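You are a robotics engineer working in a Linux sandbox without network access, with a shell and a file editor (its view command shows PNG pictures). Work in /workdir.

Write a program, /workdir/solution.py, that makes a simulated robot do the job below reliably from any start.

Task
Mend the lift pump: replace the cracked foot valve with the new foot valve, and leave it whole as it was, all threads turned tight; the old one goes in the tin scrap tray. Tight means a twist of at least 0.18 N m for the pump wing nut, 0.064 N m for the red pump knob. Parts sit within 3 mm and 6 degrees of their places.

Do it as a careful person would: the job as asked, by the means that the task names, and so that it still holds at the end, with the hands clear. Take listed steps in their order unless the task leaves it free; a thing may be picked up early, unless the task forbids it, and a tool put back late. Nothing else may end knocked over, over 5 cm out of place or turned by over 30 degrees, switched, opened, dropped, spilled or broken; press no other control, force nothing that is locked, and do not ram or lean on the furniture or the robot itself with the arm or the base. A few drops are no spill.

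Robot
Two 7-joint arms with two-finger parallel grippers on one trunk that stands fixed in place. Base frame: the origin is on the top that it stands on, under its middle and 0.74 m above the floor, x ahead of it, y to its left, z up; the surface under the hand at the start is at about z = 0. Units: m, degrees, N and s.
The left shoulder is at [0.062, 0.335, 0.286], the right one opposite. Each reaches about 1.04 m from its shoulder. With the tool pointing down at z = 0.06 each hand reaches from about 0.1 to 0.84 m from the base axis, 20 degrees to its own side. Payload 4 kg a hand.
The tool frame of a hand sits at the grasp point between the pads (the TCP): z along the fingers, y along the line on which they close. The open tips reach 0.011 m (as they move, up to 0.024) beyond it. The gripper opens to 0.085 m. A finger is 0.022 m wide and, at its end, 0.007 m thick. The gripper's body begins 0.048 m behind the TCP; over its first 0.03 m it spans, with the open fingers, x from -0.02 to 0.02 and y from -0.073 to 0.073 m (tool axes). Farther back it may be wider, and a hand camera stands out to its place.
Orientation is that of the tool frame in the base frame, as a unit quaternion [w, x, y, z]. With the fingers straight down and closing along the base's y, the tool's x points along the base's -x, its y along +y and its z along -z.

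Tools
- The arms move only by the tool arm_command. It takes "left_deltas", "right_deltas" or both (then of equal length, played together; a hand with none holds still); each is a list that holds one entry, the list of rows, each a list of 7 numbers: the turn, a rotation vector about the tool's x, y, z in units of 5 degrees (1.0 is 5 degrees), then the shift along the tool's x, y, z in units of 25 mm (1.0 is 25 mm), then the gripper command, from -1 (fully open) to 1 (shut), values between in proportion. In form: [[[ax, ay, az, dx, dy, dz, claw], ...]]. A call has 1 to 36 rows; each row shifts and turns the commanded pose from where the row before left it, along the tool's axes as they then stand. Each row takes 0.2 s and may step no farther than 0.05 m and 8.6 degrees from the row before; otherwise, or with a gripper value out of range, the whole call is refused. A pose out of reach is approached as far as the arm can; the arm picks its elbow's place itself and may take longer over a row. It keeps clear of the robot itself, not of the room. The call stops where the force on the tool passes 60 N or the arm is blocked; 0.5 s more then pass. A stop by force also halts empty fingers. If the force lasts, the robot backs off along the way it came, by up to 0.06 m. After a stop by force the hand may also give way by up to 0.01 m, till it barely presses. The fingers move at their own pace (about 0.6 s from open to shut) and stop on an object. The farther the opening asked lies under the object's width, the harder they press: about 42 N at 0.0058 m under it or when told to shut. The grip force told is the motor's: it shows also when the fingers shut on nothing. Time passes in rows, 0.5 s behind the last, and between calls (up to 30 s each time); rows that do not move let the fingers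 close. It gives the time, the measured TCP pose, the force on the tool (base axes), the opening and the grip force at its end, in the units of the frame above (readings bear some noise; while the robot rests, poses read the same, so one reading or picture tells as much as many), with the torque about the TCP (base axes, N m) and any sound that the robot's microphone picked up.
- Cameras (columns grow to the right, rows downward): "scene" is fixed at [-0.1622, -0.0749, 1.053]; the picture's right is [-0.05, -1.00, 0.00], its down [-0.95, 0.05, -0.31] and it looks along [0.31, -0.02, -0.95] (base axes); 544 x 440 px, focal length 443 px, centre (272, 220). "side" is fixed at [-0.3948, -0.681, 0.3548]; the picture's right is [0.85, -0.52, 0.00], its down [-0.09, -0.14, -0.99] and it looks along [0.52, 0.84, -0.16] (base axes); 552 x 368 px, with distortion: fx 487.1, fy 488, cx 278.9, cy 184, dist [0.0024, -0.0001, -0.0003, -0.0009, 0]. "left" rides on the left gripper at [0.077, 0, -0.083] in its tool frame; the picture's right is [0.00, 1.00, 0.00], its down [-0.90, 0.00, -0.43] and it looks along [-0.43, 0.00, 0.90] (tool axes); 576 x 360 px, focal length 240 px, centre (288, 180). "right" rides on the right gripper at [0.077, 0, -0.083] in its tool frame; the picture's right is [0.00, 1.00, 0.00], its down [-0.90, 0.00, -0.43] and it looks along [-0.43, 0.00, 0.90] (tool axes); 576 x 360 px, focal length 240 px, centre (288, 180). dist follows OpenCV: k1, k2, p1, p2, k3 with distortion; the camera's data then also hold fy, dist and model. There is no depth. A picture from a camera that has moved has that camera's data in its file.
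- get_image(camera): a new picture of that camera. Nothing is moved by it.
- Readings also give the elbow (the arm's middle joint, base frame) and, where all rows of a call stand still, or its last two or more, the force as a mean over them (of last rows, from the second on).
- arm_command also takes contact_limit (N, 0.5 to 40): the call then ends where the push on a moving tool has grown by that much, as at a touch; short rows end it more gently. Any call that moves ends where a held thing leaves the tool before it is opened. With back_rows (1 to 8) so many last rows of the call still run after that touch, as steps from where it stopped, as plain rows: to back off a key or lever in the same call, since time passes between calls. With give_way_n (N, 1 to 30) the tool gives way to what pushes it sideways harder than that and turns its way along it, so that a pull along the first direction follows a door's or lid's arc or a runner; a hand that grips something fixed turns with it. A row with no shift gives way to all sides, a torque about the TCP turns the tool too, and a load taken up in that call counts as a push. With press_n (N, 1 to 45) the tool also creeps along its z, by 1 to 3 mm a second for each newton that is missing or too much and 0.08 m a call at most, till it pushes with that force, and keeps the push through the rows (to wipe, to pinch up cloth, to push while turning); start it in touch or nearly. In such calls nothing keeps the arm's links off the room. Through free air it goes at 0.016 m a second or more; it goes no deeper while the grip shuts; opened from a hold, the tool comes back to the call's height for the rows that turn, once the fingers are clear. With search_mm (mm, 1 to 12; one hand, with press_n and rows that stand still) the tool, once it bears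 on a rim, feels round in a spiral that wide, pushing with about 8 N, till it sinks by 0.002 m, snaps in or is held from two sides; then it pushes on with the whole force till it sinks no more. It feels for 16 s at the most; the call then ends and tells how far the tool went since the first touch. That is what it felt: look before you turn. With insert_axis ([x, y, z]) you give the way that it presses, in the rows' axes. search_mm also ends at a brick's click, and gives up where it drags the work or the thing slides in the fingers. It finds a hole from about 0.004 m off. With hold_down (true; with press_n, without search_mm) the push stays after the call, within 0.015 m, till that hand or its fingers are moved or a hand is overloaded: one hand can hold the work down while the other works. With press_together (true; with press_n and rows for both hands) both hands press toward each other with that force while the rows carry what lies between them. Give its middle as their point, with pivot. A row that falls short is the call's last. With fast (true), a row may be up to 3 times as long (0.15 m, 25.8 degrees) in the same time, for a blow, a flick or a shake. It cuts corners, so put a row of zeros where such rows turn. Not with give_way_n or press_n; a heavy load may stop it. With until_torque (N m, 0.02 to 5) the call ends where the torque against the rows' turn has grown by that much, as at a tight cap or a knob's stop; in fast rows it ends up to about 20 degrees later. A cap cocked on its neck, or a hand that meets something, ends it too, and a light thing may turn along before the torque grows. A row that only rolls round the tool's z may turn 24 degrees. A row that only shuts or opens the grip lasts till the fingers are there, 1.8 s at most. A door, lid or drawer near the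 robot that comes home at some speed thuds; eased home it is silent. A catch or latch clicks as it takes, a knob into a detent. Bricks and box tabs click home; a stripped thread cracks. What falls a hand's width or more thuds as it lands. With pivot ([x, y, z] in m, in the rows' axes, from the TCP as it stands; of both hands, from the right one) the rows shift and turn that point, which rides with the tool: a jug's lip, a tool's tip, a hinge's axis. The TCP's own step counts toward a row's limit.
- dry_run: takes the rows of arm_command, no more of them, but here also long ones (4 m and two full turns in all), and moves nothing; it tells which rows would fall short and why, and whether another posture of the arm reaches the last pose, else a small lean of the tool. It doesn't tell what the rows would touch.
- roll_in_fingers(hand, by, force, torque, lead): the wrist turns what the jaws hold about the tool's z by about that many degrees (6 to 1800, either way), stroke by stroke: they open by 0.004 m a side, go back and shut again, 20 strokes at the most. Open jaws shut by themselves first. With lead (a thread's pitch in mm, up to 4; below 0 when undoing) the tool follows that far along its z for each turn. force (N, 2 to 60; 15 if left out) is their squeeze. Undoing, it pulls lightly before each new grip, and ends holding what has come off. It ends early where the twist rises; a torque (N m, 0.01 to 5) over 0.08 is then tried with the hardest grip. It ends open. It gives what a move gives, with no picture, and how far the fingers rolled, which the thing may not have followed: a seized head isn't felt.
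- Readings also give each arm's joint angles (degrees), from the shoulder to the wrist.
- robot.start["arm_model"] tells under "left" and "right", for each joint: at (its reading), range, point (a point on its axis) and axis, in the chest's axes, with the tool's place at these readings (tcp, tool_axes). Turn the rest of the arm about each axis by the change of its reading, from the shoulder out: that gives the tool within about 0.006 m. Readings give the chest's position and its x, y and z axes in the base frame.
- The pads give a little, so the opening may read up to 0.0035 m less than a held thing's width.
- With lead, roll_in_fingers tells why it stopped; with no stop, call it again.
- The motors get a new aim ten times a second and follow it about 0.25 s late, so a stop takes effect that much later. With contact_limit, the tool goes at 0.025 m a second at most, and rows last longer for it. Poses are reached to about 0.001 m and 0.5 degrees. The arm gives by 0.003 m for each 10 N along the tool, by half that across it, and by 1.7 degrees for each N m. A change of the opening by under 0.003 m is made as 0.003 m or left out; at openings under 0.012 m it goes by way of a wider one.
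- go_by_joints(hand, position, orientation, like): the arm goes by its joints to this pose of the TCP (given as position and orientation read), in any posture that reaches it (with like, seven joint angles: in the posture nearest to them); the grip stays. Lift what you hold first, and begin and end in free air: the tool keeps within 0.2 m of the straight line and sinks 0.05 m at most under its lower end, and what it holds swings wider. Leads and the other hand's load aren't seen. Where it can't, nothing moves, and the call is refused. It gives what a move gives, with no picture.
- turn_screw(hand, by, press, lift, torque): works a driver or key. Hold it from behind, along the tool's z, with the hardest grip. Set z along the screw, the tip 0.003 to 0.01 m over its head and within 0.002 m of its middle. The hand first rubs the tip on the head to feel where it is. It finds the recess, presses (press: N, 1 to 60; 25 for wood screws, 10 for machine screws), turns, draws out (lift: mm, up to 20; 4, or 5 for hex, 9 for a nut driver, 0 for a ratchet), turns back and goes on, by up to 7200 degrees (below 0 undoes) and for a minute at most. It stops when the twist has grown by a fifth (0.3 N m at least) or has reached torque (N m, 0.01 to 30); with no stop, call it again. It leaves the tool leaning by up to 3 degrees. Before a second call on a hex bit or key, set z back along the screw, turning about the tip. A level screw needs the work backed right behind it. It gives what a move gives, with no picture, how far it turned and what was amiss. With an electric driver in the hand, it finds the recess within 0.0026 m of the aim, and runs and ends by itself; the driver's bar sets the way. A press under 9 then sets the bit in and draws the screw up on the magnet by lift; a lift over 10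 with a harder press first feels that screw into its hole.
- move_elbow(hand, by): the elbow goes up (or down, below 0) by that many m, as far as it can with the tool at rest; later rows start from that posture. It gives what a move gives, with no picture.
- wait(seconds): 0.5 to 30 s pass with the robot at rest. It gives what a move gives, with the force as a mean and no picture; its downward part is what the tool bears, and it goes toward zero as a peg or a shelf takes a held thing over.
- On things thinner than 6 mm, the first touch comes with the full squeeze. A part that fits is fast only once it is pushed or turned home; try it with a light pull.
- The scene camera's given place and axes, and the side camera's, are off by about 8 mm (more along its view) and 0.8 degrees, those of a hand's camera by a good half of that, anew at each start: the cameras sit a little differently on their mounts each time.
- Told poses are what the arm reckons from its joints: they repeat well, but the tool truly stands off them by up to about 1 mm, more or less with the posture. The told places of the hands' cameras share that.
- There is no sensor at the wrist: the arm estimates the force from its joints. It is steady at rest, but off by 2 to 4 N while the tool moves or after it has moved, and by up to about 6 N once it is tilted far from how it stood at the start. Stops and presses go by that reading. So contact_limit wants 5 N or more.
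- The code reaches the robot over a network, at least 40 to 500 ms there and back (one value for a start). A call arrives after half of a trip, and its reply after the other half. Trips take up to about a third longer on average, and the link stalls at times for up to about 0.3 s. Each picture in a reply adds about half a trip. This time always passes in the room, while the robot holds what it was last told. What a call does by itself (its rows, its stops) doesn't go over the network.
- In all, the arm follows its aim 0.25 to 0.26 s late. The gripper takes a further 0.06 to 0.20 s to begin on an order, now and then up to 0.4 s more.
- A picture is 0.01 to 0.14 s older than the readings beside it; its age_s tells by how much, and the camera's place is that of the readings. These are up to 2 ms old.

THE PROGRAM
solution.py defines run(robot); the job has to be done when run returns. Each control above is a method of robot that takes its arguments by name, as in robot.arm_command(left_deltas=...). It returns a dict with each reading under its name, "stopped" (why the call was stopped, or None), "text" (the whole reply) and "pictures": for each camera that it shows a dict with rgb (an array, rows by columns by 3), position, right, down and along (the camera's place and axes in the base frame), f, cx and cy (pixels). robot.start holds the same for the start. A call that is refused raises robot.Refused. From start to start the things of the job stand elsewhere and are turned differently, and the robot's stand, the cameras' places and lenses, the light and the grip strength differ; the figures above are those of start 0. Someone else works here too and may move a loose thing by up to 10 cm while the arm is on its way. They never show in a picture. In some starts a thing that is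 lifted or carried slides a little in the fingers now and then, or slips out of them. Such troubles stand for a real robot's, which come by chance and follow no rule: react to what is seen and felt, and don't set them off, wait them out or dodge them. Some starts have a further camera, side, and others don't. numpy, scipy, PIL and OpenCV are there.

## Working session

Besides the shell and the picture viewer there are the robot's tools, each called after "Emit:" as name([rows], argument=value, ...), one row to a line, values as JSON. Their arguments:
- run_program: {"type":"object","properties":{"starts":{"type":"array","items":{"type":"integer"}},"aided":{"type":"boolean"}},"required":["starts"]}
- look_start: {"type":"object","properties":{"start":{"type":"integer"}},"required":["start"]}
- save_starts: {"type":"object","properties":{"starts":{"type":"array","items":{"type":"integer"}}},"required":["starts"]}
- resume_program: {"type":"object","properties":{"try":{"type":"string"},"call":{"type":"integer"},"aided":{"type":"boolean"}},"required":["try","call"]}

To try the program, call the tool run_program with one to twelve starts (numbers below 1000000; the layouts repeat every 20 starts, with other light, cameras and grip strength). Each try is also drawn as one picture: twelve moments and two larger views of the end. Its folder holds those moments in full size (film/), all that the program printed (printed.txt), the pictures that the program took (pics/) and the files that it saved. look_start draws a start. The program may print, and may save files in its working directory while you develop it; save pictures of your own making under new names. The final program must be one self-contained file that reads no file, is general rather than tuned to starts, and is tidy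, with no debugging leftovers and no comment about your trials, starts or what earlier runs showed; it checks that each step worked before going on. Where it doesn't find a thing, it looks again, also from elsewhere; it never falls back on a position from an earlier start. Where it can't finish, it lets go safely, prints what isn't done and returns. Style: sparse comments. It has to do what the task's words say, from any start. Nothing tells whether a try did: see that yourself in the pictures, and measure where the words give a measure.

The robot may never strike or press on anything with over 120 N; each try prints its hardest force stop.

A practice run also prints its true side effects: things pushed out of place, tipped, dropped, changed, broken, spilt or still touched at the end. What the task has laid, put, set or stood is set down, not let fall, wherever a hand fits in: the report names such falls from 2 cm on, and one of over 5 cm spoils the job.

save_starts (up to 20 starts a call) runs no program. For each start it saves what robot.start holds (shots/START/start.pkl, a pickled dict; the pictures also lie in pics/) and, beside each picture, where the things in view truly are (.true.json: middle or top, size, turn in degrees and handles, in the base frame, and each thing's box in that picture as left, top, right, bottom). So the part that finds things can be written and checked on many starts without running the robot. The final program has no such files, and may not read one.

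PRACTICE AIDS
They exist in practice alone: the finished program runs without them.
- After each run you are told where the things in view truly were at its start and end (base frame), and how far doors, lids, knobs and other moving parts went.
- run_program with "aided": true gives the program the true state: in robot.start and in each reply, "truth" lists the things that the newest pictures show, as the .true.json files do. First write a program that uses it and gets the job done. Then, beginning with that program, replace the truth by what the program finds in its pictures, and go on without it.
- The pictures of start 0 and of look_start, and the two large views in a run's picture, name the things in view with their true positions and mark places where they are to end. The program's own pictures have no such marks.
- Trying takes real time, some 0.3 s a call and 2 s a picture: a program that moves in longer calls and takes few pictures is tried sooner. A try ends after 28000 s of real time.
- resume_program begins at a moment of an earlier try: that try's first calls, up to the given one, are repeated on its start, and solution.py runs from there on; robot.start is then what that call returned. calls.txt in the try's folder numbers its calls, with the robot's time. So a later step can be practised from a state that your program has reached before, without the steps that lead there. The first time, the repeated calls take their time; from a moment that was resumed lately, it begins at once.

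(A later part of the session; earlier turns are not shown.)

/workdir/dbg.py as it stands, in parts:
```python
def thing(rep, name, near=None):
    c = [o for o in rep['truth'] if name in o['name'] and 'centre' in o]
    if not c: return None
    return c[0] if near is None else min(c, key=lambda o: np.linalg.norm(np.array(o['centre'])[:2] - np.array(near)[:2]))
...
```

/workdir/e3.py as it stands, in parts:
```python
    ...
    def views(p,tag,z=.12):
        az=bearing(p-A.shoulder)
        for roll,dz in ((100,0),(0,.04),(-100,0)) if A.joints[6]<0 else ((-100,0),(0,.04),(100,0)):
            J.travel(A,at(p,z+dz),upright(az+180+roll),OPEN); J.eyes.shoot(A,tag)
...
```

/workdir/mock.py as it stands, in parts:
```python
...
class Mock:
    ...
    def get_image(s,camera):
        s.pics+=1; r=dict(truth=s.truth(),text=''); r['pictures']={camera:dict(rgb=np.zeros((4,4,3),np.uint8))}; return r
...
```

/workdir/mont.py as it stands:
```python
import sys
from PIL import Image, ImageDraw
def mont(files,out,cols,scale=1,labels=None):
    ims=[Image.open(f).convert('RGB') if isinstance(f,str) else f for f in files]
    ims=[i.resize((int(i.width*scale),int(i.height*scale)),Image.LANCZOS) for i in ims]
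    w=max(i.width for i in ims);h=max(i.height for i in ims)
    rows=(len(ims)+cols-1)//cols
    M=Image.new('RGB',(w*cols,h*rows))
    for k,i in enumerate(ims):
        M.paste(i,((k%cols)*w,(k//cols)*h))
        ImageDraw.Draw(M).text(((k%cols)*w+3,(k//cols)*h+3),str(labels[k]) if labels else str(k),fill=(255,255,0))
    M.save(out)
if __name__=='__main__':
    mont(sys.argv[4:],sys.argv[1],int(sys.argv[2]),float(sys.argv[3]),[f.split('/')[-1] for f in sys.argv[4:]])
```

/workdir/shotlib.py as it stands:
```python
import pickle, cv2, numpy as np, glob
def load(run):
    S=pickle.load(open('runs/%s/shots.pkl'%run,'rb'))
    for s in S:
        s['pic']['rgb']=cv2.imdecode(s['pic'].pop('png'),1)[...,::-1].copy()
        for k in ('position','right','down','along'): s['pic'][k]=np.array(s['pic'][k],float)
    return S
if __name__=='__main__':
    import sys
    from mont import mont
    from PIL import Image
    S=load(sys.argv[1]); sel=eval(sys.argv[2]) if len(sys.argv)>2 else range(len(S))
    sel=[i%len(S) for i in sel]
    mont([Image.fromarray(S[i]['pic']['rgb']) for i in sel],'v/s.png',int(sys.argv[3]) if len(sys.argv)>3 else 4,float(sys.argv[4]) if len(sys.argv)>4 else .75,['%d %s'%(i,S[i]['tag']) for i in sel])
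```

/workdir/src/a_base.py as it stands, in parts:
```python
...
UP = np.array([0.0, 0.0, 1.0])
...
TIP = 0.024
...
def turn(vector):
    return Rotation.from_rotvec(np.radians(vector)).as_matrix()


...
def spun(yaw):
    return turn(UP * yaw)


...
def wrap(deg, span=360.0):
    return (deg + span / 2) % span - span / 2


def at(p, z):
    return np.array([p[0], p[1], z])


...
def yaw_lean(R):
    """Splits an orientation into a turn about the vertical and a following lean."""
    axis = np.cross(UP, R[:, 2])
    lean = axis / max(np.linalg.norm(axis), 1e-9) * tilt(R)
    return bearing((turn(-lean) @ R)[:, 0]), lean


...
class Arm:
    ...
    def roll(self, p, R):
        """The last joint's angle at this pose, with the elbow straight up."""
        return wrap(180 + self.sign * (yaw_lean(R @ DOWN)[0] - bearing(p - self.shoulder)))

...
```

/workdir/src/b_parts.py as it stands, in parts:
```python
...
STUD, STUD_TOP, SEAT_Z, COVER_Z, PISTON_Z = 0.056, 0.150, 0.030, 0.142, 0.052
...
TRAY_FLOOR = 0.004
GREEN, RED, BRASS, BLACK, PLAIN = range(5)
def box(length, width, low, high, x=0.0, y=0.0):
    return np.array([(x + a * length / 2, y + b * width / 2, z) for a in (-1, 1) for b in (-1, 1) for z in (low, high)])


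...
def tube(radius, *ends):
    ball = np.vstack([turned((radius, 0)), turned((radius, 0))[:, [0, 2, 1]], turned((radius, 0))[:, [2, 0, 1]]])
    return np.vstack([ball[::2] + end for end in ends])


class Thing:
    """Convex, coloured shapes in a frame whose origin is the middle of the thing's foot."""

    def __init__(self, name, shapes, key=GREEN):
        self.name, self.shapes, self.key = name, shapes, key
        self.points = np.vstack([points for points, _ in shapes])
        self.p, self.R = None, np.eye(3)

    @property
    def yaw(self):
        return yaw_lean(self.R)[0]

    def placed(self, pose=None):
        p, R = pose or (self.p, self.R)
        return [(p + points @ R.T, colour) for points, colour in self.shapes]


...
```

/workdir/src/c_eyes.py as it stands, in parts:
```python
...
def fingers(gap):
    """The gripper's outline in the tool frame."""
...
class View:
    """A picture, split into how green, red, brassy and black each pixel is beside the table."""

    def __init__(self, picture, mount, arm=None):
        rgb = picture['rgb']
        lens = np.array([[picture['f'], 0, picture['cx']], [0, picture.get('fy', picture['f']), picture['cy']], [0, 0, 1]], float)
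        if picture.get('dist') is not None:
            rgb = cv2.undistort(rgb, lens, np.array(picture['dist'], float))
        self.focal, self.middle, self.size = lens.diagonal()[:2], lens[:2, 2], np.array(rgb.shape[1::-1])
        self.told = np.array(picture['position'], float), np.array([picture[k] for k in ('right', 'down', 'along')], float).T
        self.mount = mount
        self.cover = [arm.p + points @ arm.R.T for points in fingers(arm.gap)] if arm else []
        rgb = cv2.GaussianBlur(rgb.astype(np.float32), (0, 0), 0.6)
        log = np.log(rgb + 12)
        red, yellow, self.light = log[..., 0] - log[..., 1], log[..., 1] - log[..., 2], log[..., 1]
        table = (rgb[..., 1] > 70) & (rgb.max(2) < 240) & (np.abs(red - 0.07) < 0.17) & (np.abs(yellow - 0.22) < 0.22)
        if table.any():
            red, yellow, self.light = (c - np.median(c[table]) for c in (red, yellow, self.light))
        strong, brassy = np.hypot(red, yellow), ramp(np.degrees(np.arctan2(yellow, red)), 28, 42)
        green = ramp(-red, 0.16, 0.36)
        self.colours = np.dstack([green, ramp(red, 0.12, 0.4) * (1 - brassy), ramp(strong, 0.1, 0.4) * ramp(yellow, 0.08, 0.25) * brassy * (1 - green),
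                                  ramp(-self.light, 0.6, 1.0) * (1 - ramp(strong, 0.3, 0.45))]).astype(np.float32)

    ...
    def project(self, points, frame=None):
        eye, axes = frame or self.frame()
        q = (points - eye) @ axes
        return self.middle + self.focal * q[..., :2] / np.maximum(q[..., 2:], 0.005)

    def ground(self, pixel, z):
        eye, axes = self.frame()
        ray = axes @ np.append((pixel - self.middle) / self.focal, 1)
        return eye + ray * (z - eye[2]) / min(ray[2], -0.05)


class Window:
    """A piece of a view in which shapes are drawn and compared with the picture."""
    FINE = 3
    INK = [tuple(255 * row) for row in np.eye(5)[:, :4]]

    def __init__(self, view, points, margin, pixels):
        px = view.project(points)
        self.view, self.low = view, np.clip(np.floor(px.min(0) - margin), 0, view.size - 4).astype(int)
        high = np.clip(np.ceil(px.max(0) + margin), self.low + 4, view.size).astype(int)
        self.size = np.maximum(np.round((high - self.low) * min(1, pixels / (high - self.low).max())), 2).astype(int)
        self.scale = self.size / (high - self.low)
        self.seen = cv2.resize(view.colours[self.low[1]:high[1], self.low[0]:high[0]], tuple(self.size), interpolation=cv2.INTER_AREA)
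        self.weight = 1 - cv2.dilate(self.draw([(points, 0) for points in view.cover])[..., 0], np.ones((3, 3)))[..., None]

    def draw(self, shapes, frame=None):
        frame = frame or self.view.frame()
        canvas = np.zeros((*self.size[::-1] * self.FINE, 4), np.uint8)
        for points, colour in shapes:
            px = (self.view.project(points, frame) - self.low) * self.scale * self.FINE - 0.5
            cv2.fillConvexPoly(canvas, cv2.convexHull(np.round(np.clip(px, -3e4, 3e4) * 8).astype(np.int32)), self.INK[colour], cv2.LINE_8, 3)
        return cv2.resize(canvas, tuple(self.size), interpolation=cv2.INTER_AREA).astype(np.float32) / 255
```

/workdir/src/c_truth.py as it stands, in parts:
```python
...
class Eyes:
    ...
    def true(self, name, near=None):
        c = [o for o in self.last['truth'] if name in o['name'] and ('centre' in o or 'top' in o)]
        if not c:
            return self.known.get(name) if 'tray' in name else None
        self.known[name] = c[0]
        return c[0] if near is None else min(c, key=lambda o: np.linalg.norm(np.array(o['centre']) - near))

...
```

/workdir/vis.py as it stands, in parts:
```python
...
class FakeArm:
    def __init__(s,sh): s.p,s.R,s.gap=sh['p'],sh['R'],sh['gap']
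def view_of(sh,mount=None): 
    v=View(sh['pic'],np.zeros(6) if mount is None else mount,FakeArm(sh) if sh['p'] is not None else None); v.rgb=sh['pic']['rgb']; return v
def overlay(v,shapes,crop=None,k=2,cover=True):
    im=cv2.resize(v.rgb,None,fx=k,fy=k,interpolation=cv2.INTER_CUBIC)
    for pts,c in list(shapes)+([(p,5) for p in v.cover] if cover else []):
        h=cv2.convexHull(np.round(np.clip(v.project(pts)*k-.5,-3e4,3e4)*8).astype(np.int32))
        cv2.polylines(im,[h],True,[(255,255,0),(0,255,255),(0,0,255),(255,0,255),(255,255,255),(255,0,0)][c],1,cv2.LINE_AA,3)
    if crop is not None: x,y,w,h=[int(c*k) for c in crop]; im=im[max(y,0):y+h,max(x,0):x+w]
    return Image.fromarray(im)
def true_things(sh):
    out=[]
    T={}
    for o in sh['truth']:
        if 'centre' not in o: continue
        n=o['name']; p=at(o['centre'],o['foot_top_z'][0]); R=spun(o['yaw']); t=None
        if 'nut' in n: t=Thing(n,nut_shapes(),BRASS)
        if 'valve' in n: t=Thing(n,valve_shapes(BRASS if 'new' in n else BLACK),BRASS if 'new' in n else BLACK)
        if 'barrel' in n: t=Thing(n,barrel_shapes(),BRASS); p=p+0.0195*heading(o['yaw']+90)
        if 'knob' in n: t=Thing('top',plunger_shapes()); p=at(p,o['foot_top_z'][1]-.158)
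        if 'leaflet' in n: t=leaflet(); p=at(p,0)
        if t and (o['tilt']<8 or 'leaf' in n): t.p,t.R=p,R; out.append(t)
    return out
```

View /workdir/v/a.png

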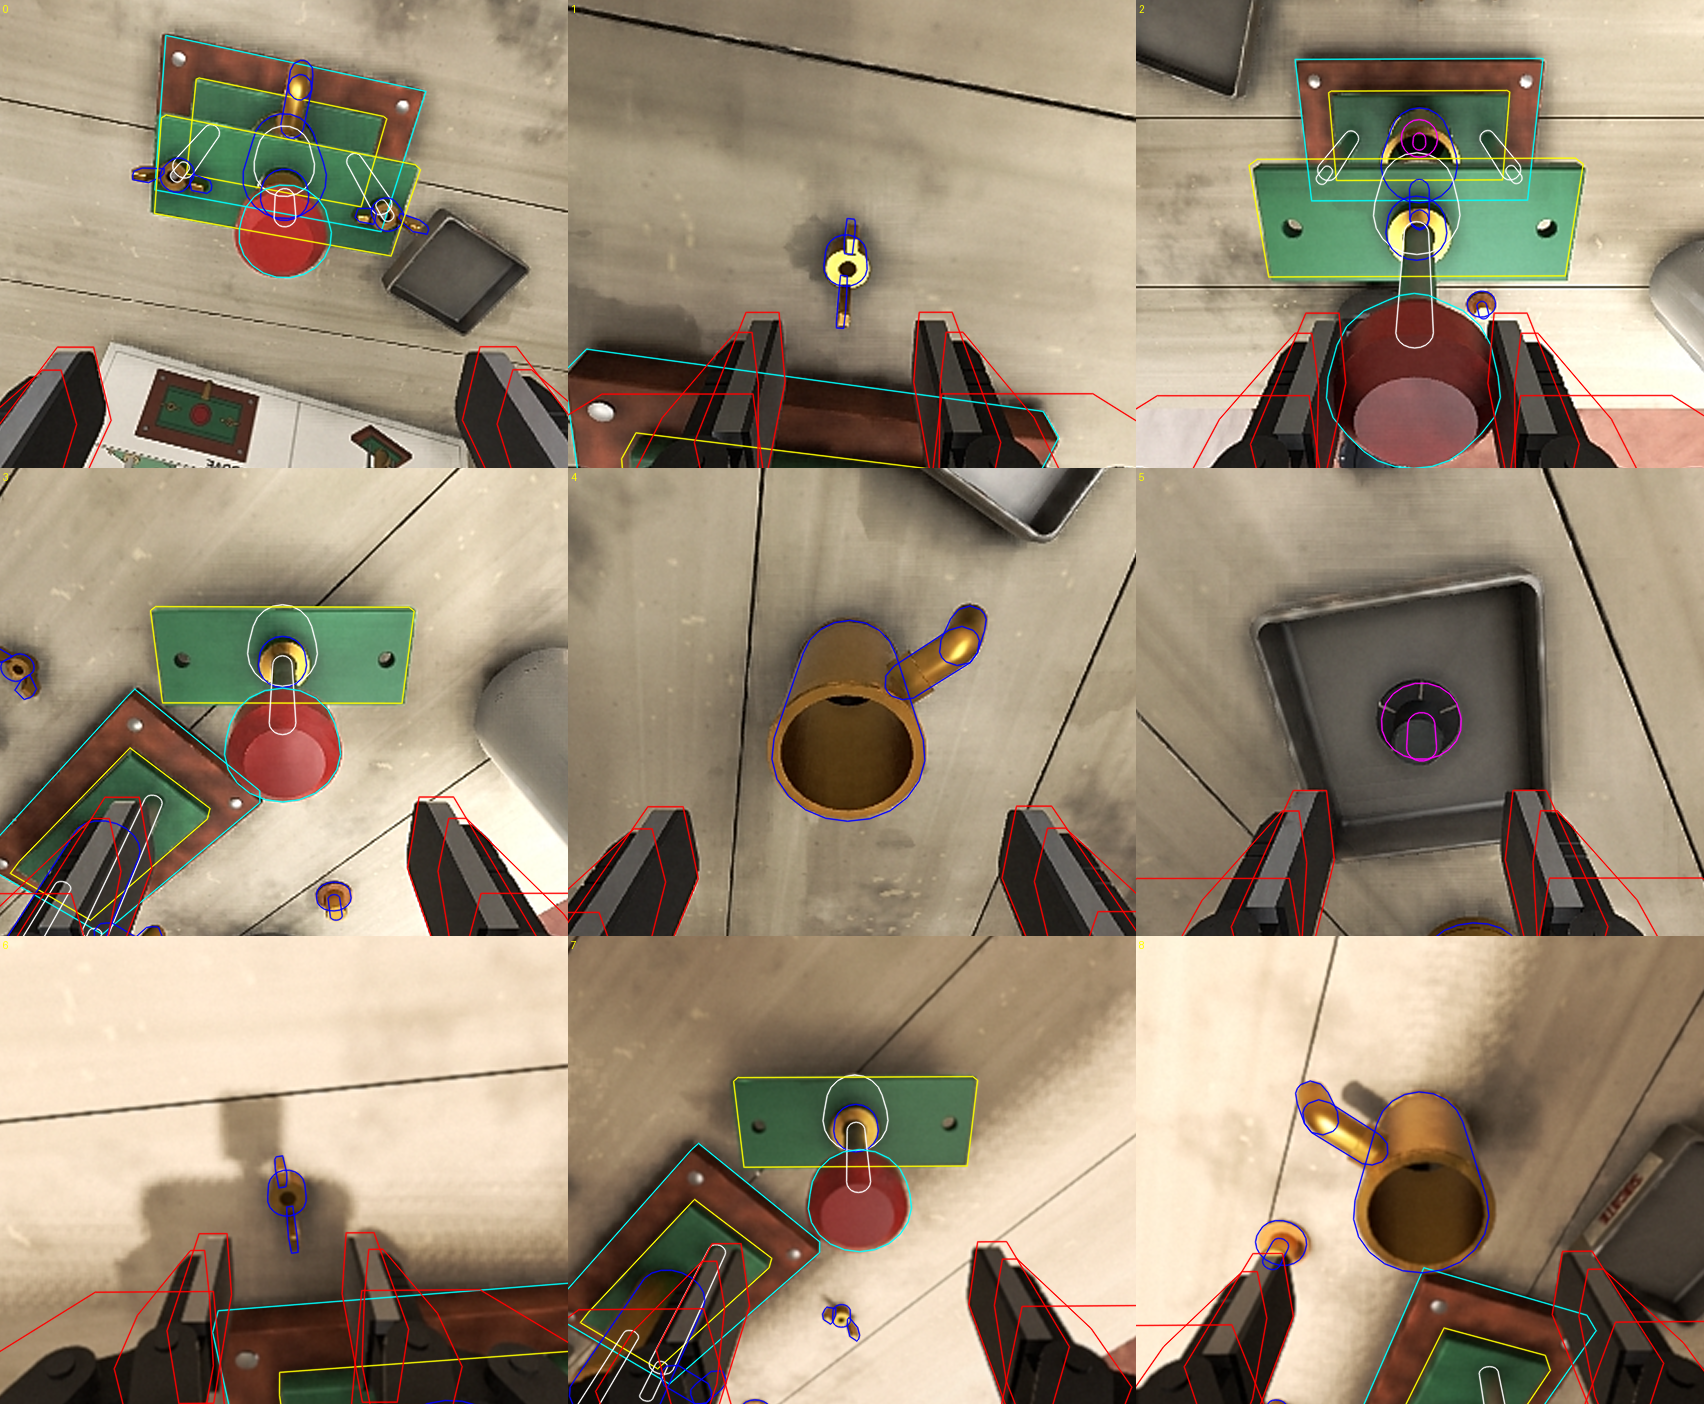

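```bash
cd /workdir; python3 - <<'E'
b=open('src/b_parts.py').read()
i=b.index('class Thing')
b=b[:i]+'''def centre_of(points):
    return (points.min(0) + points.max(0)) / 2


class Thing:
    """Convex, coloured shapes in a frame whose origin is the middle of the thing's foot. The first one marks it."""
    rests, turns = [(0, 0)], 12

    def __init__(self, name, shapes):
        self.name, self.shapes = name, shapes
        self.p, self.R = None, np.eye(3)

    @property
    def pose(self):
        return self.p, self.R

    @property
    def yaw(self):
        return yaw_lean(self.R)[0]

    @property
    def points(self):
        return np.vstack([points for points, _ in self.shapes])

    def placed(self, pose=None):
        p, R = pose or self.pose
        return [(p + points @ R.T, colour) for points, colour in self.shapes]

    def bulk(self):
        return [points for points, _ in self.placed()]


class Stand(Thing):
    def __init__(self):
        studs = [(turned((radius, low), (radius, high), x=x), PLAIN) for x in (STUD, -STUD)
                 for radius, low, high in ((0.006, SEAT_Z, 0.132), (0.003, 0.132, STUD_TOP))]
        super().__init__('pump', [(box(0.143, 0.071, 0.018, SEAT_Z), GREEN), (box(0.197, 0.118, 0, 0.015), RED), *studs])


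class Tray(Thing):
    def __init__(self):
        super().__init__('tray', [])

    def bulk(self):
        walls = [box(0.1, 0.003, 0, 0.024, y=y) for y in (0.044, -0.044)] + [box(0.003, 0.09, 0, 0.024, x=x) for x in (0.049, -0.049)]
        return [self.p + points @ self.R.T for points in walls + [box(0.1, 0.09, 0, TRAY_FLOOR)]]


class Leaflet(Thing):
    """The leaning sheet, known by the places of its coloured drawings."""
    turns = 36

    def __init__(self):
        drawings = [(62, 142, -135, -95, GREEN), (47, 157, -147, -83, RED), (-135, -75, -144, -133, RED), (-122, -85, -133, -122, GREEN),
                    (-100, -5, 20, 48, GREEN), (-180, -125, 38, 60, GREEN), (120, 165, -66, -56, GREEN), (145, 165, -38, -18, RED)]
        super().__init__('leaflet', [(self.patch(*edges), colour) for *edges, colour in drawings])

    @staticmethod
    def patch(left, right, low, high):
        return np.array([(u, 0.589 * v, 132.5 + 0.808 * v) for u in (left, right) for v in (low, high)]) / 1000

    def placed(self, pose=None):
        return [(points + UP * 0.02 * (colour == GREEN) * np.eye(1, 4, 3).T * 0, colour) for points, colour in super().placed(pose)]

    def bulk(self):
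        strips = [self.patch(-210, 210, v, v + 41) for v in range(-164, 164, 41)]
        return [self.p + np.vstack([points, points * (1, 1, 0)]) @ self.R.T for points in strips]


class Part(Thing):
    """A loose part. It is gripped with the fingertips at the height `tips`, across `width`."""
    held = None

    def tool_for(self, p, R):
        """The tool pose that brings the held part to this pose."""
        offset, turned = self.held
        return p - R @ turned.T @ offset, R @ turned.T


class Nut(Part):
    tips, width, opening, grips = 0.003, 0.0147, 0.034, (0, 180)
    rests = [(0, 0), (90, 0), (117, 0), (180, 0)]

    def __init__(self, name):
        outline = (7.5, 3.2), (17, 8.6), (19, 16), (17.8, 21.5), (10.3, 21.5), (7.5, 10.7)
        wing = np.array([(r, y, z) for r, z in outline for y in (-1.6, 1.6)]) / 1000
        super().__init__(name, [(turned((0.0076, 0), (0.0076, 0.011)), BRASS), (wing, BRASS), (wing * (-1, 1, 1), BRASS)])


class Valve(Part):
    tips, width, opening, grips = 0.008, 0.018, 0.045, range(0, 360, 15)
    rests = [(0, 0), (112, 0), (180, 0)]

    def __init__(self, name, colour):
        super().__init__(name, [(turned((0.0157, 0), (0.0157, 0.0045)), colour), (turned((0.009, 0.0045), (0.009, 0.022)), colour)])


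class Barrel(Part):
    tips, width, opening, grips = 0.069, 0.049, 0.075, (35, 145)
    rests = [(0, 0), (90, 72), (90, -72), (90, 180), (180, 0)]

    def __init__(self):
        bend = (0, -0.0485, 0.058)
        super().__init__('barrel', [(turned((0.024, 0), (0.025, 0.09)), BRASS), (tube(0.0072, (0, -0.025, 0.058), bend), BRASS),
                                    (tube(0.0072, bend, (0, -0.056, 0.043)), BRASS)])


class Plunger(Part):
    """The plunger with its knob, and the cover that slides on its rod."""
    tips, width, opening, grips = 0.132, 0.038, 0.065, (90, 270)
    rests = [(0, 0), (85, 0)]

    def __init__(self):
        super().__init__('plunger', [])
        self.slide(COVER_Z - PISTON_Z)

    def slide(self, top):
        self.cover = top
        self.shapes = [(box(0.136, 0.052, top - 0.01, top), GREEN), (turned((0.0125, top), (0.0125, top + 0.01)), BRASS),
                       (turned((0.0195, 0), (0.0195, 0.039)), PLAIN), (turned((0.005, top + 0.01), (0.005, 0.127)), PLAIN),
                       (turned((0.012, 0.127), (0.019, 0.14), (0.019, 0.151), (0.013, 0.158)), RED)]
'''
b=b.replace('''    def placed(self, pose=None):
        return [(points + UP * 0.02 * (colour == GREEN) * np.eye(1, 4, 3).T * 0, colour) for points, colour in super().placed(pose)]

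''','')
b=b.replace("drawings = [(62, 142, -135, -95, GREEN), (47, 157, -147, -83, RED), (-135, -75, -144, -133, RED), (-122, -85, -133, -122, GREEN),\n                    (-100","drawings = [(62, 142, -135, -95, GREEN), (47, 62, -147, -83, RED), (142, 157, -147, -83, RED), (62, 142, -147, -135, RED),\n                    (62, 142, -95, -83, RED), (-135, -75, -144, -133, RED), (-122, -85, -133, -122, GREEN),\n                    (-100")
open('src/b_parts.py','w').write(b)

c=open('src/c_eyes.py').read()
i=c.index('class Window')
c=c[:i]+'''class Window:
    """A piece of a view in which shapes are drawn and compared with the picture."""
    FINE = 3
    INK = [tuple(255 * row) for row in np.eye(5)[:, :4]]

    def __init__(self, view, points, margin, pixels, others, hidden):
        px = view.project(points)
        margin = 4 + margin * np.ptp(px, axis=0).max()
        self.view, self.low = view, np.clip(np.floor(px.min(0) - margin), 0, view.size - 4).astype(int)
        self.high = np.clip(np.ceil(px.max(0) + margin), self.low + 4, view.size).astype(int)
        span = self.high - self.low
        self.size = np.maximum(np.round(span * min(1, pixels / span.max())), 2).astype(int)
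        self.scale = self.size / span
        self.seen = cv2.resize(view.colours[self.low[1]:self.high[1], self.low[0]:self.high[0]], tuple(self.size), interpolation=cv2.INTER_AREA)
        self.others = []
        covered = self.draw([(points, GREEN) for points in view.cover + hidden])[..., GREEN]
        self.weight = 1 - cv2.dilate(covered, np.ones((3, 3)))[..., None]
        self.others = [shape for shape in others if self.shows(shape[0])]

    def shows(self, points):
        px = self.view.project(points)
        return (px.max(0) > self.low).all() and (px.min(0) < self.high).all()

    def draw(self, shapes, mount=None):
        frame = self.view.frame(mount)
        canvas = np.zeros((*self.size[::-1] * self.FINE, 4), np.uint8)
        for points, colour in sorted(self.others + shapes, key=lambda shape: shape[0][:, 2].max()):
            px = (self.view.project(points, frame) - self.low) * self.scale * self.FINE - 0.5
            cv2.fillConvexPoly(canvas, cv2.convexHull(np.round(np.clip(px, -3e4, 3e4) * 8).astype(np.int32)), self.INK[colour], cv2.LINE_8, 3)
        return cv2.resize(canvas, tuple(self.size), interpolation=cv2.INTER_AREA).astype(np.float32) / 255

    def miss(self, shapes, mount=None):
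        channels = sorted({colour for _, colour in shapes} - {PLAIN})
        return ((self.draw(shapes, mount) - self.seen) * self.weight)[..., channels]

    def match(self, shapes):
        """How much of the unexplained colour here the shapes explain: 1 at best, below 0 if they are not there."""
        coloured = [shape for shape in shapes if shape[1] != PLAIN]
        bare = (((self.draw([]) - self.seen) * self.weight)[..., sorted({colour for _, colour in coloured})] ** 2).sum()
        area = max(cv2.contourArea(cv2.convexHull((self.view.project(points) * self.scale).astype(np.float32))) for points, _ in coloured)
        return float((bare - (self.miss(shapes) ** 2).sum()) / max(bare, 0.5 * area, 1))


LEVEL = (0.01, 0.01, 0, 0, 0, 20)
MOUNT = (0.005, 0.005, 0.012, 0.6, 0.6, 0.6)


class Eyes:
    def __init__(self, robot, room):
        self.robot, self.room = robot, room
        self.mounts = {camera: np.zeros(6) for camera in ('scene', 'left', 'right')}

    def view(self, pictures, arm=None):
        camera = arm.side if arm else 'scene'
        return View(pictures[camera], self.mounts[camera], arm)

    def look(self, arm=None):
        return self.view(self.robot.get_image(camera=arm.side if arm else 'scene')['pictures'], arm)

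    def window(self, view, thing, points, margin, pixels):
        known = [other for other in self.room.things if other is not thing and other.p is not None]
        return Window(view, points, margin, pixels, [shape for other in known for shape in other.placed()],
                      [points for other in known if isinstance(other, Leaflet) for points in other.bulk()])

    def match(self, thing, pose, views):
        points = pose[0] + thing.points @ pose[1].T
        return float(np.mean([self.window(view, thing, points, 0.12, 120).match(thing.placed(pose)) for view in views]))

    def fit(self, thing, pose, views, spread=LEVEL, axes=np.eye(3), pivot=None, calibrate=False, stages=(36, 80, 200)):
        """Shifts and turns the pose until the drawn thing covers the seen one; spread tells how far it may be off."""
        p, R = pose
        pivot = p + R @ centre_of(thing.points) if pivot is None else pivot
        spread = np.array([*spread, *np.multiply(MOUNT, calibrate)], float)
        free, x = np.nonzero(spread)[0], np.concatenate([np.zeros(6), views[0].mount])
        radius = np.linalg.norm(p + thing.points @ R.T - pivot, axis=1).max()

        def moved(x):
            spin = turn(axes @ x[3:6])
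            return pivot + axes @ x[:3] + spin @ (p - pivot), spin @ R

        def misses(x):
            shapes = thing.placed(moved(x))
            return np.concatenate([cv2.GaussianBlur(w.miss(shapes, x[6:] if calibrate else None), (0, 0), 1.2).ravel() for w in windows])

        for pixels in stages:
            q, Q = moved(x)
            windows = [self.window(view, thing, q + thing.points @ Q.T, 0.05 + 8 / pixels, pixels) for view in views]
            angle = 0.7 / (views[0].focal[0] * windows[0].scale.min())
            step = angle * np.linalg.norm(pivot - views[0].told[0])
            steps = np.repeat([step, np.degrees(step / radius), step, np.degrees(angle)], 3)
            prior = 1 / spread[free] ** 2 * windows[0].scale.min()
            for _ in range(6):
                J = np.array([(misses(x + d) - misses(x - d)) / (2 * d.sum()) for d in np.diag(steps)[free]], float)
                dx = np.linalg.solve(J @ J.T + np.diag(prior), -J @ misses(x) - prior * x[free])
                tries = [x + np.eye(12)[free].T @ dx * k for k in (0, 0.5, 1, 2)]
                before, x = x, min(tries, key=lambda t: (misses(t) ** 2).sum() + prior @ t[free] ** 2)
                if calibrate:
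                    views[0].mount[:] = x[6:]
                if np.abs((x - before) / steps).max() < 0.2:
                    break
        return moved(x)

    def blobs(self, view, thing):
        """The middles of the patches in the thing's colour that nothing known explains."""
        colour, (eye, axes) = thing.shapes[0][1], view.frame()
        whole = self.window(view, thing, eye + np.array([(-2, -2, 1), (2, 2, 1)]) @ axes.T, 0, 1000)
        spare = whole.seen[..., colour] * whole.weight[..., 0] * (1 - cv2.dilate(whole.draw([])[..., colour], np.ones((5, 5))))
        mask = cv2.morphologyEx((spare > 0.4).astype(np.uint8), cv2.MORPH_CLOSE, np.ones((3, 3)))
        _, _, stats, middles = cv2.connectedComponentsWithStats(mask)
        points, found = thing.shapes[0][0], []
        for area, pixel in zip(stats[1:, cv2.CC_STAT_AREA], middles[1:] + 0.5):
            spot = view.ground(pixel, centre_of(points)[2])
            share = area / np.prod(np.sort(np.ptp(points, axis=0))[1:] * view.focal / ((spot - eye) @ axes[:, 2]))
            if 0.15 < share < 5 and self.room.holds(spot):
                found.append((abs(np.log(share)), len(found), pixel))
        return [pixel for _, _, pixel in sorted(found)[:6]]

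    def search(self, thing, view, rests=None):
        """The best match for the thing anywhere in the view, and its pose."""
        mark, guesses = centre_of(thing.shapes[0][0]), []
        reach = np.linalg.norm(thing.points - mark, axis=1).max()
        for pixel in self.blobs(view, thing):
            window = self.window(view, thing, view.ground(pixel, mark[2]) + tube(reach, (0, 0, 0)), 0, 5 * thing.turns)
            floor = self.room.floor(view.ground(pixel, SEAT_Z), thing)
            for lying, rolled in rests or thing.rests:
                ranked = []
                for yaw in np.arange(thing.turns) * 360 / thing.turns:
                    R = spun(yaw) @ turn([lying, 0, 0]) @ spun(rolled)
                    pose = view.ground(pixel, floor + (R @ mark)[2] - (thing.points @ R[2]).min()) - R @ mark, R
                    ranked.append((window.match(thing.placed(pose)), len(guesses), yaw, pose))
                guesses += sorted(ranked)[-2:]
        poses = [self.fit(thing, guess[-1], [view], (0.03, 0.03, 0, 0, 0, 30), stages=(36, 80)) for guess in sorted(guesses)[-6:]]
        return max([(self.match(thing, pose, [view]), k, pose) for k, pose in enumerate(poses)], default=(0, 0, None))[::2]

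    def tray(self, view, near, reach, yaws=range(0, 180, 10), cell=0.002):
        """The best match for the tray's four dark walls within reach of a place, and its pose."""
        n = int((reach + 0.08) / cell)
        grid = np.dstack([*np.mgrid[-n:n + 1, -n:n + 1] * cell, np.full((2 * n + 1,) * 2, 0.012)])
        eye, axes = view.frame()
        whole = self.window(view, None, eye + np.array([(-2, -2, 1), (2, 2, 1)]) @ axes.T, 0, 1000)
        clear = whole.weight[..., 0] * (1 - view.colours[..., :BLACK].max(2))
        light, best = np.dstack([view.light * clear, clear]), (0, None)

        def cells(length):
            return int(round(length / cell))

        for yaw in yaws:
            spots = at(near, 0) + grid @ spun(yaw).T
            flat = cv2.remap(light, (view.project(spots) - 0.5).astype(np.float32), None, cv2.INTER_LINEAR)
            sides = []
            for axis, half in ((0, 0.049), (1, 0.044)):
                total, share = cv2.blur(flat, (cells(0.07) | 1, 1)[::1 - 2 * axis]).transpose(2, 0, 1)
                line = np.where(share > 0.4, total / np.maximum(share, 0.01), np.nan)
                wall = np.mean([np.roll(line, cells(d), axis) for d in (-0.003, 0, 0.003)], 0)
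                for s in (1, -1):
                    outside, dark, inside = (np.roll(layer, s * cells(d), axis) for layer, d in ((line, half + 0.022), (wall, half), (line, half - 0.018)))
                    sides.append(np.nan_to_num(np.minimum(outside - dark, 2 * (inside - dark) + 0.15)))
            sides = np.sort(np.minimum(sides, 1), 0)
            score = (sides[0] + 2 * sides[1] + sides[2] / 2) / 3.5 * (np.hypot(grid[..., 0], grid[..., 1]) < reach) * self.room.holds(spots)
            k = np.unravel_index(np.argmax(score), score.shape)
            if score[k] > best[0]:
                best = float(score[k]), (at(spots[k], 0), spun(yaw))
        return best
'''
open('src/c_eyes.py','w').write(c)
v=open('vis.py').read()
i=v.index('def true_things')
v=v[:i]+'''class FakeRoom:
    def __init__(s): s.things=[]
    def holds(s,p): return (p[...,0]>-.12)&(np.hypot(p[...,0],p[...,1])<.85)&(np.abs(p[...,1])<.55)
    def floor(s,p,thing): return 0
def whole_pump():
    parts=[(Plunger(),(0,0,PISTON_Z)),(Stand(),(0,0,0)),(Barrel(),(0,0,SEAT_Z)),(Nut('a'),(STUD,0,COVER_Z)),(Nut('b'),(-STUD,0,COVER_Z))]
    return Thing('whole pump',[s for t,p in parts for s in t.placed((np.array(p,float),np.eye(3)))])
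def layout(s):
    import json
    T={}
    for cam in ('scene','side','left','right'):
        for o in json.load(open('shots/%d/pics/000_%s.true.json'%(s,cam)))['things']:
            T.setdefault(o['name'],o); o.setdefault('centre',o.get('top'))
    return T
def err(pose,o,span=360): 
    if pose is None: return None
    return '%5.1f %5.1f %5.1f'%(*((pose[0]-o['centre'])[:2]*1000),wrap(yaw_lean(pose[1])[0]-o['yaw'],span))
'''
open('vis.py','w').write(v)
E
cat > t3.py <<'E'
from vis import *
import time,sys
for s in map(int,sys.argv[1:]) if len(sys.argv)>1 else range(20):
    st=pickle.load(open('shots/%d/start.pkl'%s,'rb')); L=layout(s); room=FakeRoom(); E=Eyes(None,room); v=E.view(st['pictures']); out=[]; t=time.time()
    for th,name,span in((whole_pump(),'pump cover',360),(Leaflet(),'leaflet',360),(Valve('new',BRASS),'new foot valve',1)):
        m,pose=E.search(th,v,[(0,0)]); out.append('%.2f %s'%(m,err(pose,L[name],span)))
        if m>.2: th.p,th.R=pose; room.things.append(th)
    m,pose=E.tray(v,np.array([.3,0,0]),.5,cell=.003); out.append('%.2f %s'%(m,err(pose,L['tin scrap tray'],180)))
    print('%2d'%s,' | '.join(out),'%.1fs'%(time.time()-t))
E
python3 t3.py
```

```text
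 0 0.82  14.8  -1.1 179.4 | -0.02 -102.5 -205.8 -159.7 | 0.93  13.2  -0.7   0.5 | 0.35 463.9  49.4 -59.0 0.8s
 1 0.84   0.6   8.5  -0.1 | -0.32 130.1  65.2 -149.3 | 0.88   0.6   6.3   0.3 | 0.47   4.0  10.0  11.0 1.0s
 2 0.85   0.8  -6.9   1.0 | -0.07  59.3  21.5 -172.4 | 0.83   7.8  -8.9  -0.5 | 0.52   3.4 -11.5  -3.0 1.1s
 3 0.88  -9.4   0.1  -1.1 | -0.03  10.6 -48.1 175.7 | 0.82  -9.9   4.3  -0.0 | 0.57  -1.7  -9.7   0.0 1.1s
 4 0.91   6.2   0.3  -0.4 | -0.06  33.2  45.4 173.9 | 0.81   5.2   1.0   0.0 | 0.35   9.0   5.0 -15.0 0.7s
 5 0.87   6.1   9.2   0.4 | -0.14  58.6  90.4 178.8 | 0.85   6.9   7.3  -0.0 | 0.56  11.8  13.0  -2.0 1.1s
 6 0.87  -1.1   1.6  -0.9 | -0.04  50.4  74.2 -174.3 | 0.77  -3.8   3.8  -0.2 | 0.32  15.2   7.7 -87.0 1.1s
 7 0.86   4.3  -0.3   1.0 | -0.19  36.4 -116.4 -148.2 | 0.90   2.8   1.3   0.1 | 0.40 -180.0 -367.5 -31.0 0.9s
 8 0.88   3.2   0.3  -0.5 | 0.03  43.0 115.7 170.2 | 0.89  -0.0   0.1   0.4 | 0.59 503.6 -411.8 -11.0 1.2s
 9 0.88   5.1   3.2   0.6 | -0.35 -176.5 -155.1 170.0 | 0.93   6.7   3.5  -0.2 | 0.37   7.0   6.0  12.0 0.9s
10 0.75   9.2  -5.0   0.3 | -0.45 -203.2 104.8 168.9 | 0.76  11.0  -6.6   0.0 | 0.36 -17.1 -402.2  61.0 0.7s
11 0.87  -6.4  -4.5  -0.1 | -0.33 -154.9 -190.6 -169.9 | 0.97  -6.2  -6.2   0.4 | 0.42  -4.3  -1.4 -15.0 0.9s
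12 0.82   5.7  16.4   0.5 | -0.08  55.0   1.5 -176.4 | 0.89   9.5  16.1  -0.1 | 0.46  11.6  15.5  17.0 1.1s
13 0.89  -2.8  -7.6   0.4 | -0.22 111.2  40.9 -145.3 | 0.92   0.1  -2.0   0.0 | 0.38  -3.9 -12.6 -12.0 1.0s
14 0.85  -4.3 -16.9  -0.2 | -0.23  31.7  48.9 171.2 | 0.79  -5.4 -20.0  -0.0 | 0.55 -241.2 -364.8 -34.0 1.0s
15 0.86  22.4   0.4  -0.5 | -0.17 -97.2 -203.2 -164.0 | 0.95  22.4   2.1   0.0 | 0.66 364.2 -355.9  41.0 0.9s
16 0.87   0.5   4.4  -0.6 | -0.20  45.7  95.3 178.1 | 0.88  -1.7  11.1   0.1 | 0.44 368.0 -391.0 -10.0 1.1s
17 0.87   9.0   1.0   0.1 | -0.03 153.3  31.4 -142.6 | 0.80  14.1  -0.2  -0.0 | 0.28  10.0   2.0 -17.0 1.1s
18 0.91  -5.0   1.3  -0.6 | -0.05  99.2 -76.6 -149.1 | 0.64  -6.3  -0.9  -0.1 | 0.33 419.2 -48.1 -16.0 1.0s
19 0.82  -6.3   6.5  -0.0 | 0.01 131.7  53.0 -145.3 | 0.89  -2.8   1.6  -0.1 | 0.36   0.9  11.9 -18.0 1.3s
```

```bash
cd /workdir; cat > t4.py <<'E'
from vis import *
ims=[]
for s in (1,8,15):
    st=pickle.load(open('shots/%d/start.pkl'%s,'rb')); L=layout(s); room=FakeRoom(); E=Eyes(None,room); v=E.view(st['pictures'])
    t=Leaflet(); t.p,t.R=at(L['leaflet']['centre'],0),spun(L['leaflet']['yaw'])
    v.rgb=(v.colours[...,[1,0,2]]*255).astype(np.uint8); print(E.match(t,t.pose,[v]),np.round(E.blobs(v,t)).tolist())
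    ims.append(overlay(v,[(p,4) for p,c in t.placed()],crop=(60,0,300,200),k=1.9))
mont(ims,'v/a.png',3,1)
E
python3 t4.py
```

```text
-0.884077787399292 [[371.0, 197.0], [353.0, 96.0], [323.0, 59.0], [288.0, 268.0]]
-0.1902996301651001 [[256.0, 128.0], [170.0, 70.0], [122.0, 68.0], [222.0, 227.0]]
-1.6787134408950806 [[288.0, 80.0], [243.0, 156.0]]
```

View /workdir/v/a.png

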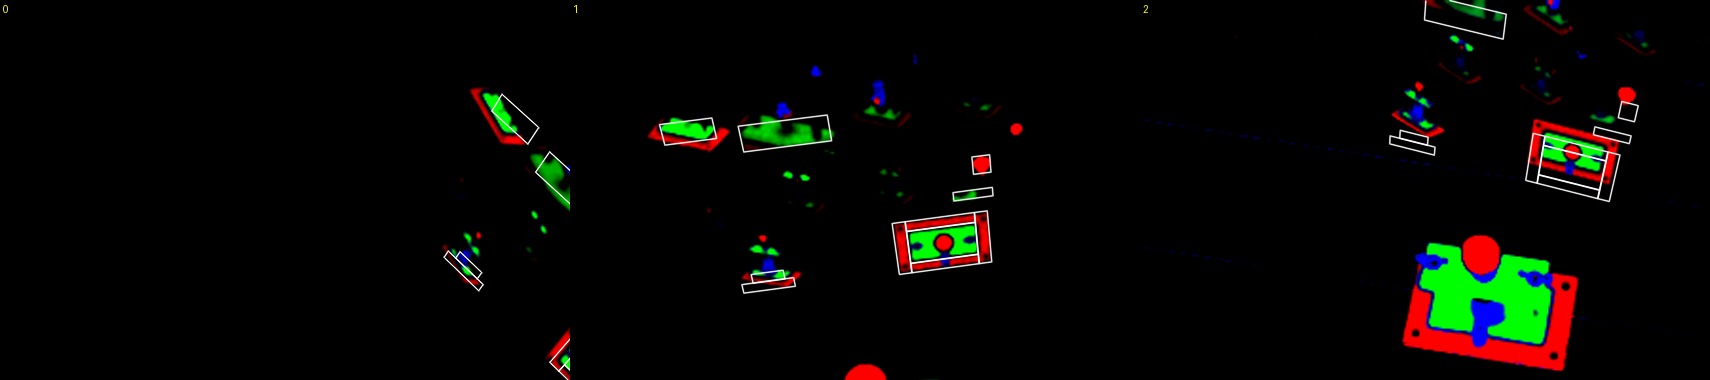

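```bash
cd /workdir; cat > t5.py <<'E'
from vis import *
acc=0;n=0; ims=[]
U,V=np.meshgrid(np.arange(-220,220),np.arange(170,-170,-1)); Q=np.dstack([U,.589*V,132.5+.808*V])/1000
for s in range(20):
    st=pickle.load(open('shots/%d/start.pkl'%s,'rb')); L=layout(s); room=FakeRoom(); E=Eyes(None,room); v=E.view(st['pictures'])
    P=whole_pump(); E.fit(P,(at(L['pump cover']['centre'],0),spun(L['pump cover']['yaw'])),[v],(0,)*6,calibrate=True)
    px=(v.project(at(L['leaflet']['centre'],0)+Q@spun(L['leaflet']['yaw']).T)-.5).astype(np.float32)
    c=cv2.remap(np.dstack([v.colours[...,[1,0,2]],np.ones(v.light.shape,np.float32)]),px,None,cv2.INTER_LINEAR)
    acc=acc+c
    if s in(8,19): ims.append(c[...,:3])
ims.append(acc[...,:3]/np.maximum(acc[...,3:],1))
out=[]
for im in ims:
    im=cv2.resize((im*255).astype(np.uint8),None,fx=1.3,fy=1.3)
    for g in range(-200,201,50): cv2.line(im,(int((g+220)*1.3),0),(int((g+220)*1.3),999),(90,90,90)); cv2.putText(im,str(g),(int((g+220)*1.3),12),0,.4,(255,255,255))
    for g in range(-150,151,50): cv2.line(im,(0,int((170-g)*1.3)),(999,int((170-g)*1.3)),(90,90,90)); cv2.putText(im,str(g),(0,int((170-g)*1.3)),0,.4,(255,255,255))
    out.append(Image.fromarray(im))
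mont(out,'v/a.png',3,1)
E
python3 t5.py
```

```text
(no output)
```

View /workdir/v/a.png

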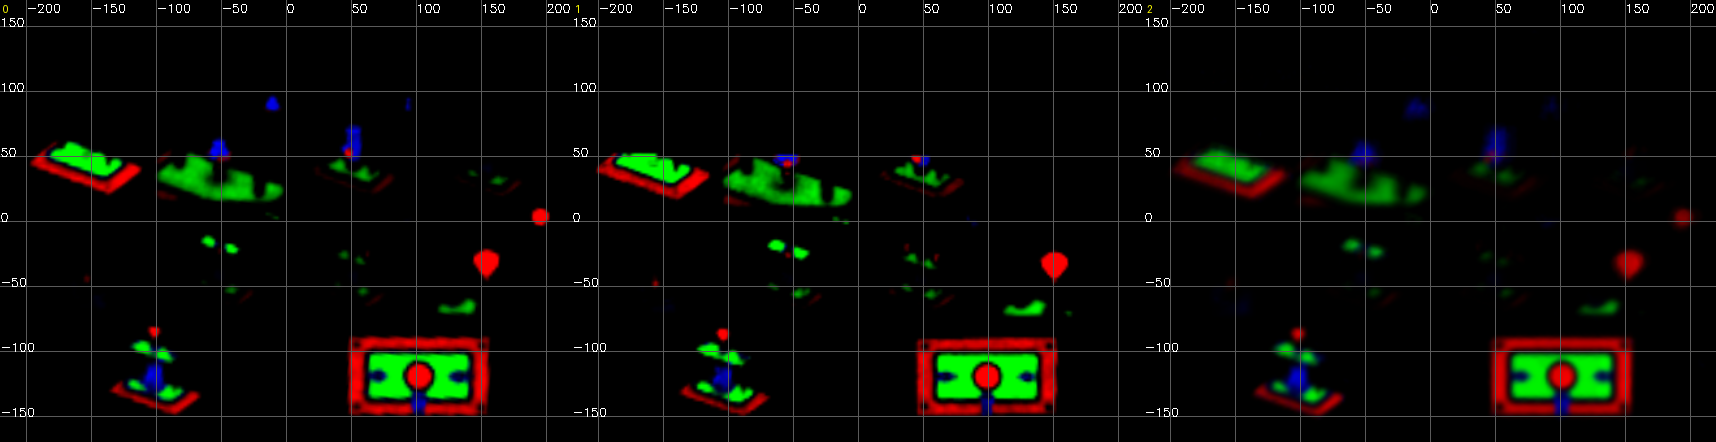

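```bash
cd /workdir; python3 - <<'E'
b=open('src/b_parts.py').read()
i=b.index("        drawings = ["); j=b.index("        super().__init__('leaflet'")
b=b[:i]+'''        drawings = [(63, 139, -136, -102, GREEN), (49, 59, -148, -90, RED), (143, 153, -148, -90, RED), (59, 143, -99, -90, RED),
                    (59, 143, -148, -140, RED), (144, 162, -41, -24, RED), (-172, -132, 36, 52, GREEN), (-210, 210, -164, -163, PLAIN)]
'''+b[j:]
open('src/b_parts.py','w').write(b)
c=open('src/c_eyes.py').read()
c=c.replace("def __init__(self, picture, mount, arm=None):","def __init__(self, picture, mount, cover):")
c=c.replace("""        self.mount = mount
        self.cover = [arm.p + points @ arm.R.T for points in fingers(arm.gap)] if arm else []
""","""        self.mount, self.cover = mount, cover
""")
c=c.replace("""    def __init__(self, robot, room):
        self.robot, self.room = robot, room
""","""    def __init__(self, robot, room, arms):
        self.robot, self.room, self.arms = robot, room, arms
""")
c=c.replace("""        return View(pictures[camera], self.mounts[camera], arm)
""","""        hand = np.vstack([box(0.04, 0.12, 0, TIP), box(0.14, 0.16, -0.2, -0.05, x=0.04)])
        cover = [a.p + points @ a.R.T for a in self.arms if a is arm or not arm for points in (fingers(a.gap) if arm else [hand])]
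        return View(pictures[camera], self.mounts[camera], cover)
""")
c=c.replace("((0, 0.049), (1, 0.044))","((0, 0.0465), (1, 0.0415))")
c=c.replace("wall = np.mean([np.roll(line, cells(d), axis) for d in (-0.003, 0, 0.003)], 0)","near_by = [np.roll(line, cells(d), axis) for d in (-0.003, 0, 0.003)]\n                wall = (np.min(near_by, 0) + np.mean(near_by, 0)) / 2")
c=c.replace("cells(0.07) | 1","cells(0.08) | 1")
open('src/c_eyes.py','w').write(c)
v=open('vis.py').read()
i=v.index('def view_of'); j=v.index('def overlay')
v=v[:i]+'''def view_of(sh,mount=None):
    a=FakeArm(sh) if sh['p'] is not None else None
    v=View(sh['pic'],np.zeros(6) if mount is None else mount,[a.p+q@a.R.T for q in fingers(a.gap)] if a else []); v.rgb=sh['pic']['rgb']; return v
class R0:
    def __init__(s,st): s.start=st
'''+v[j:]
open('vis.py','w').write(v)
t=open('t3.py').read().replace("E=Eyes(None,room)","E=Eyes(None,room,[Arm(R0(st),k) for k in('right','left')])")
open('t3.py','w').write(t)
E
python3 t3.py
```

```text
 0 0.82  14.8  -1.1 179.4 | 0.45  26.6  -4.3  -1.8 | 0.93  13.2  -0.7   0.5 | 0.44  23.6  -0.9   1.0 0.8s
 1 0.84   0.6   8.5  -0.1 | 0.01  46.5 112.2 177.8 | 0.88   0.6   6.3   0.3 | 0.53   4.5   9.6   1.0 0.7s
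 2 0.85   0.8  -6.9   1.0 | -0.04 -136.0 -197.1 -174.7 | 0.83   7.8  -8.9  -0.5 | 0.53   3.4 -11.5  -3.0 0.9s
 3 0.88  -9.4   0.1  -1.1 | 0.36 -19.7  -7.3  -1.2 | 0.82  -9.9   4.3  -0.0 | 0.57  -2.2  -6.7   0.0 1.1s
 4 0.91   6.2   0.3  -0.4 | 0.08  28.6  39.0 177.5 | 0.81   5.2   1.0   0.0 | 0.38   7.7   4.1  -5.0 0.6s
 5 0.87   6.1   9.2   0.4 | 0.32   6.4  13.1   2.0 | 0.85   6.9   7.3  -0.0 | 0.68   6.6  10.0  -2.0 0.9s
 6 0.87  -1.1   1.6  -0.9 | 0.05  31.0  76.9 176.6 | 0.77  -3.8   3.8  -0.2 | 0.53   3.3   4.3   3.0 0.8s
 7 0.86   4.3  -0.3   1.0 | 0.03  92.1 -12.6 169.4 | 0.90   2.8   1.3   0.1 | 0.52   7.0  -3.0  -1.0 0.7s
 8 0.88   3.2   0.3  -0.5 | 0.38   6.9  -1.5  -0.6 | 0.89  -0.0   0.1   0.4 | 0.44   7.6   2.9  -1.0 1.1s
 9 0.88   5.1   3.2   0.6 | 0.05 -117.9 -187.6 -156.2 | 0.93   6.7   3.5  -0.2 | 0.48   5.5   3.5   2.0 0.8s
10 0.80   9.5  -4.5   0.6 | 0.09  15.6  -8.3  -0.4 | 0.76  11.0  -6.6   0.0 | 0.26  14.9 -14.5  31.0 0.8s
11 0.87  -6.4  -4.5  -0.1 | 0.46  -3.9  -4.0   0.2 | 0.97  -6.2  -6.2   0.4 | 0.41  -4.0  -3.0   5.0 0.9s
12 0.82   5.7  16.4   0.5 | 0.10 -92.6 -189.6 -156.3 | 0.89   9.5  16.1  -0.1 | 0.49   6.4  23.5  -3.0 0.8s
13 0.89  -2.8  -7.6   0.4 | 0.16  -2.9  64.9 171.3 | 0.92   0.1  -2.0   0.0 | 0.51  -3.9 -14.6  -2.0 0.6s
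14 0.85  -4.3 -16.9  -0.2 | 0.04  10.4  38.0 167.0 | 0.79  -5.4 -20.0  -0.0 | 0.54  -0.8 -15.1  -4.0 0.9s
15 0.86  22.4   0.4  -0.5 | -0.11  59.7 -34.4 -177.8 | 0.95  22.4   2.1   0.0 | 0.40  28.1   0.0   1.0 0.7s
16 0.87   0.5   4.4  -0.6 | 0.34  -4.9   6.2  -0.1 | 0.88  -1.7  11.1   0.1 | 0.42   2.8   5.3   0.0 1.1s
17 0.87   9.0   1.0   0.1 | 0.05 -138.4 -187.6 -174.5 | 0.80  14.1  -0.2  -0.0 | 0.48  11.6   1.2   3.0 1.1s
18 0.91  -5.0   1.3  -0.6 | 0.48  -7.5   1.2   2.4 | 0.64  -6.3  -0.9  -0.1 | 0.48   1.6   1.9   4.0 0.8s
19 0.82  -6.3   6.5  -0.0 | 0.30   2.0   7.1   0.2 | 0.89  -2.8   1.6  -0.1 | 0.25   0.4  10.6   2.0 0.9s
```

```bash
cd /workdir; python3 - <<'E'
b=open('src/b_parts.py').read()
b=b.replace("(144, 162, -41, -24, RED), (-172, -132, 36, 52, GREEN), (-210, 210, -164, -163, PLAIN)]","(144, 162, -41, -24, RED), (49, 153, -164, -163, PLAIN)]")
b=b.replace("    turns = 36\n","    turns = 24\n")
open('src/b_parts.py','w').write(b)
E
python3 t3.py | cut -d'|' -f2 | paste - - - -
```

```text
 0.51  24.1  -1.3  -0.5 	 0.16  36.6 136.9 166.1 	 -0.03 -10.7  -9.1 158.6 	 0.53 -20.4  -6.6  -0.9 
 0.05  20.3  41.2 172.7 	 0.52   9.7   9.8   0.0 	 0.18   2.3 146.2 137.7 	 0.04 100.4 -14.9 167.6 
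 0.57   5.5  -1.9  -0.3 	 -0.04 -216.9 -66.7 136.3 	 0.35  13.2  -8.5  -0.5 	 0.60  -5.3  -3.8   0.5 
 0.05 -58.8 -191.8 -140.3 	 0.00 -15.9  92.9 161.1 	 0.17  -4.2  90.7 146.6 	 -0.22 114.1 -45.2 -146.4 
 0.48  -4.1   5.0  -0.7 	 0.41  14.8   0.4  -0.6 	 0.58  -4.0  -2.2   0.1 	 0.18   4.6 157.2 149.0 
```

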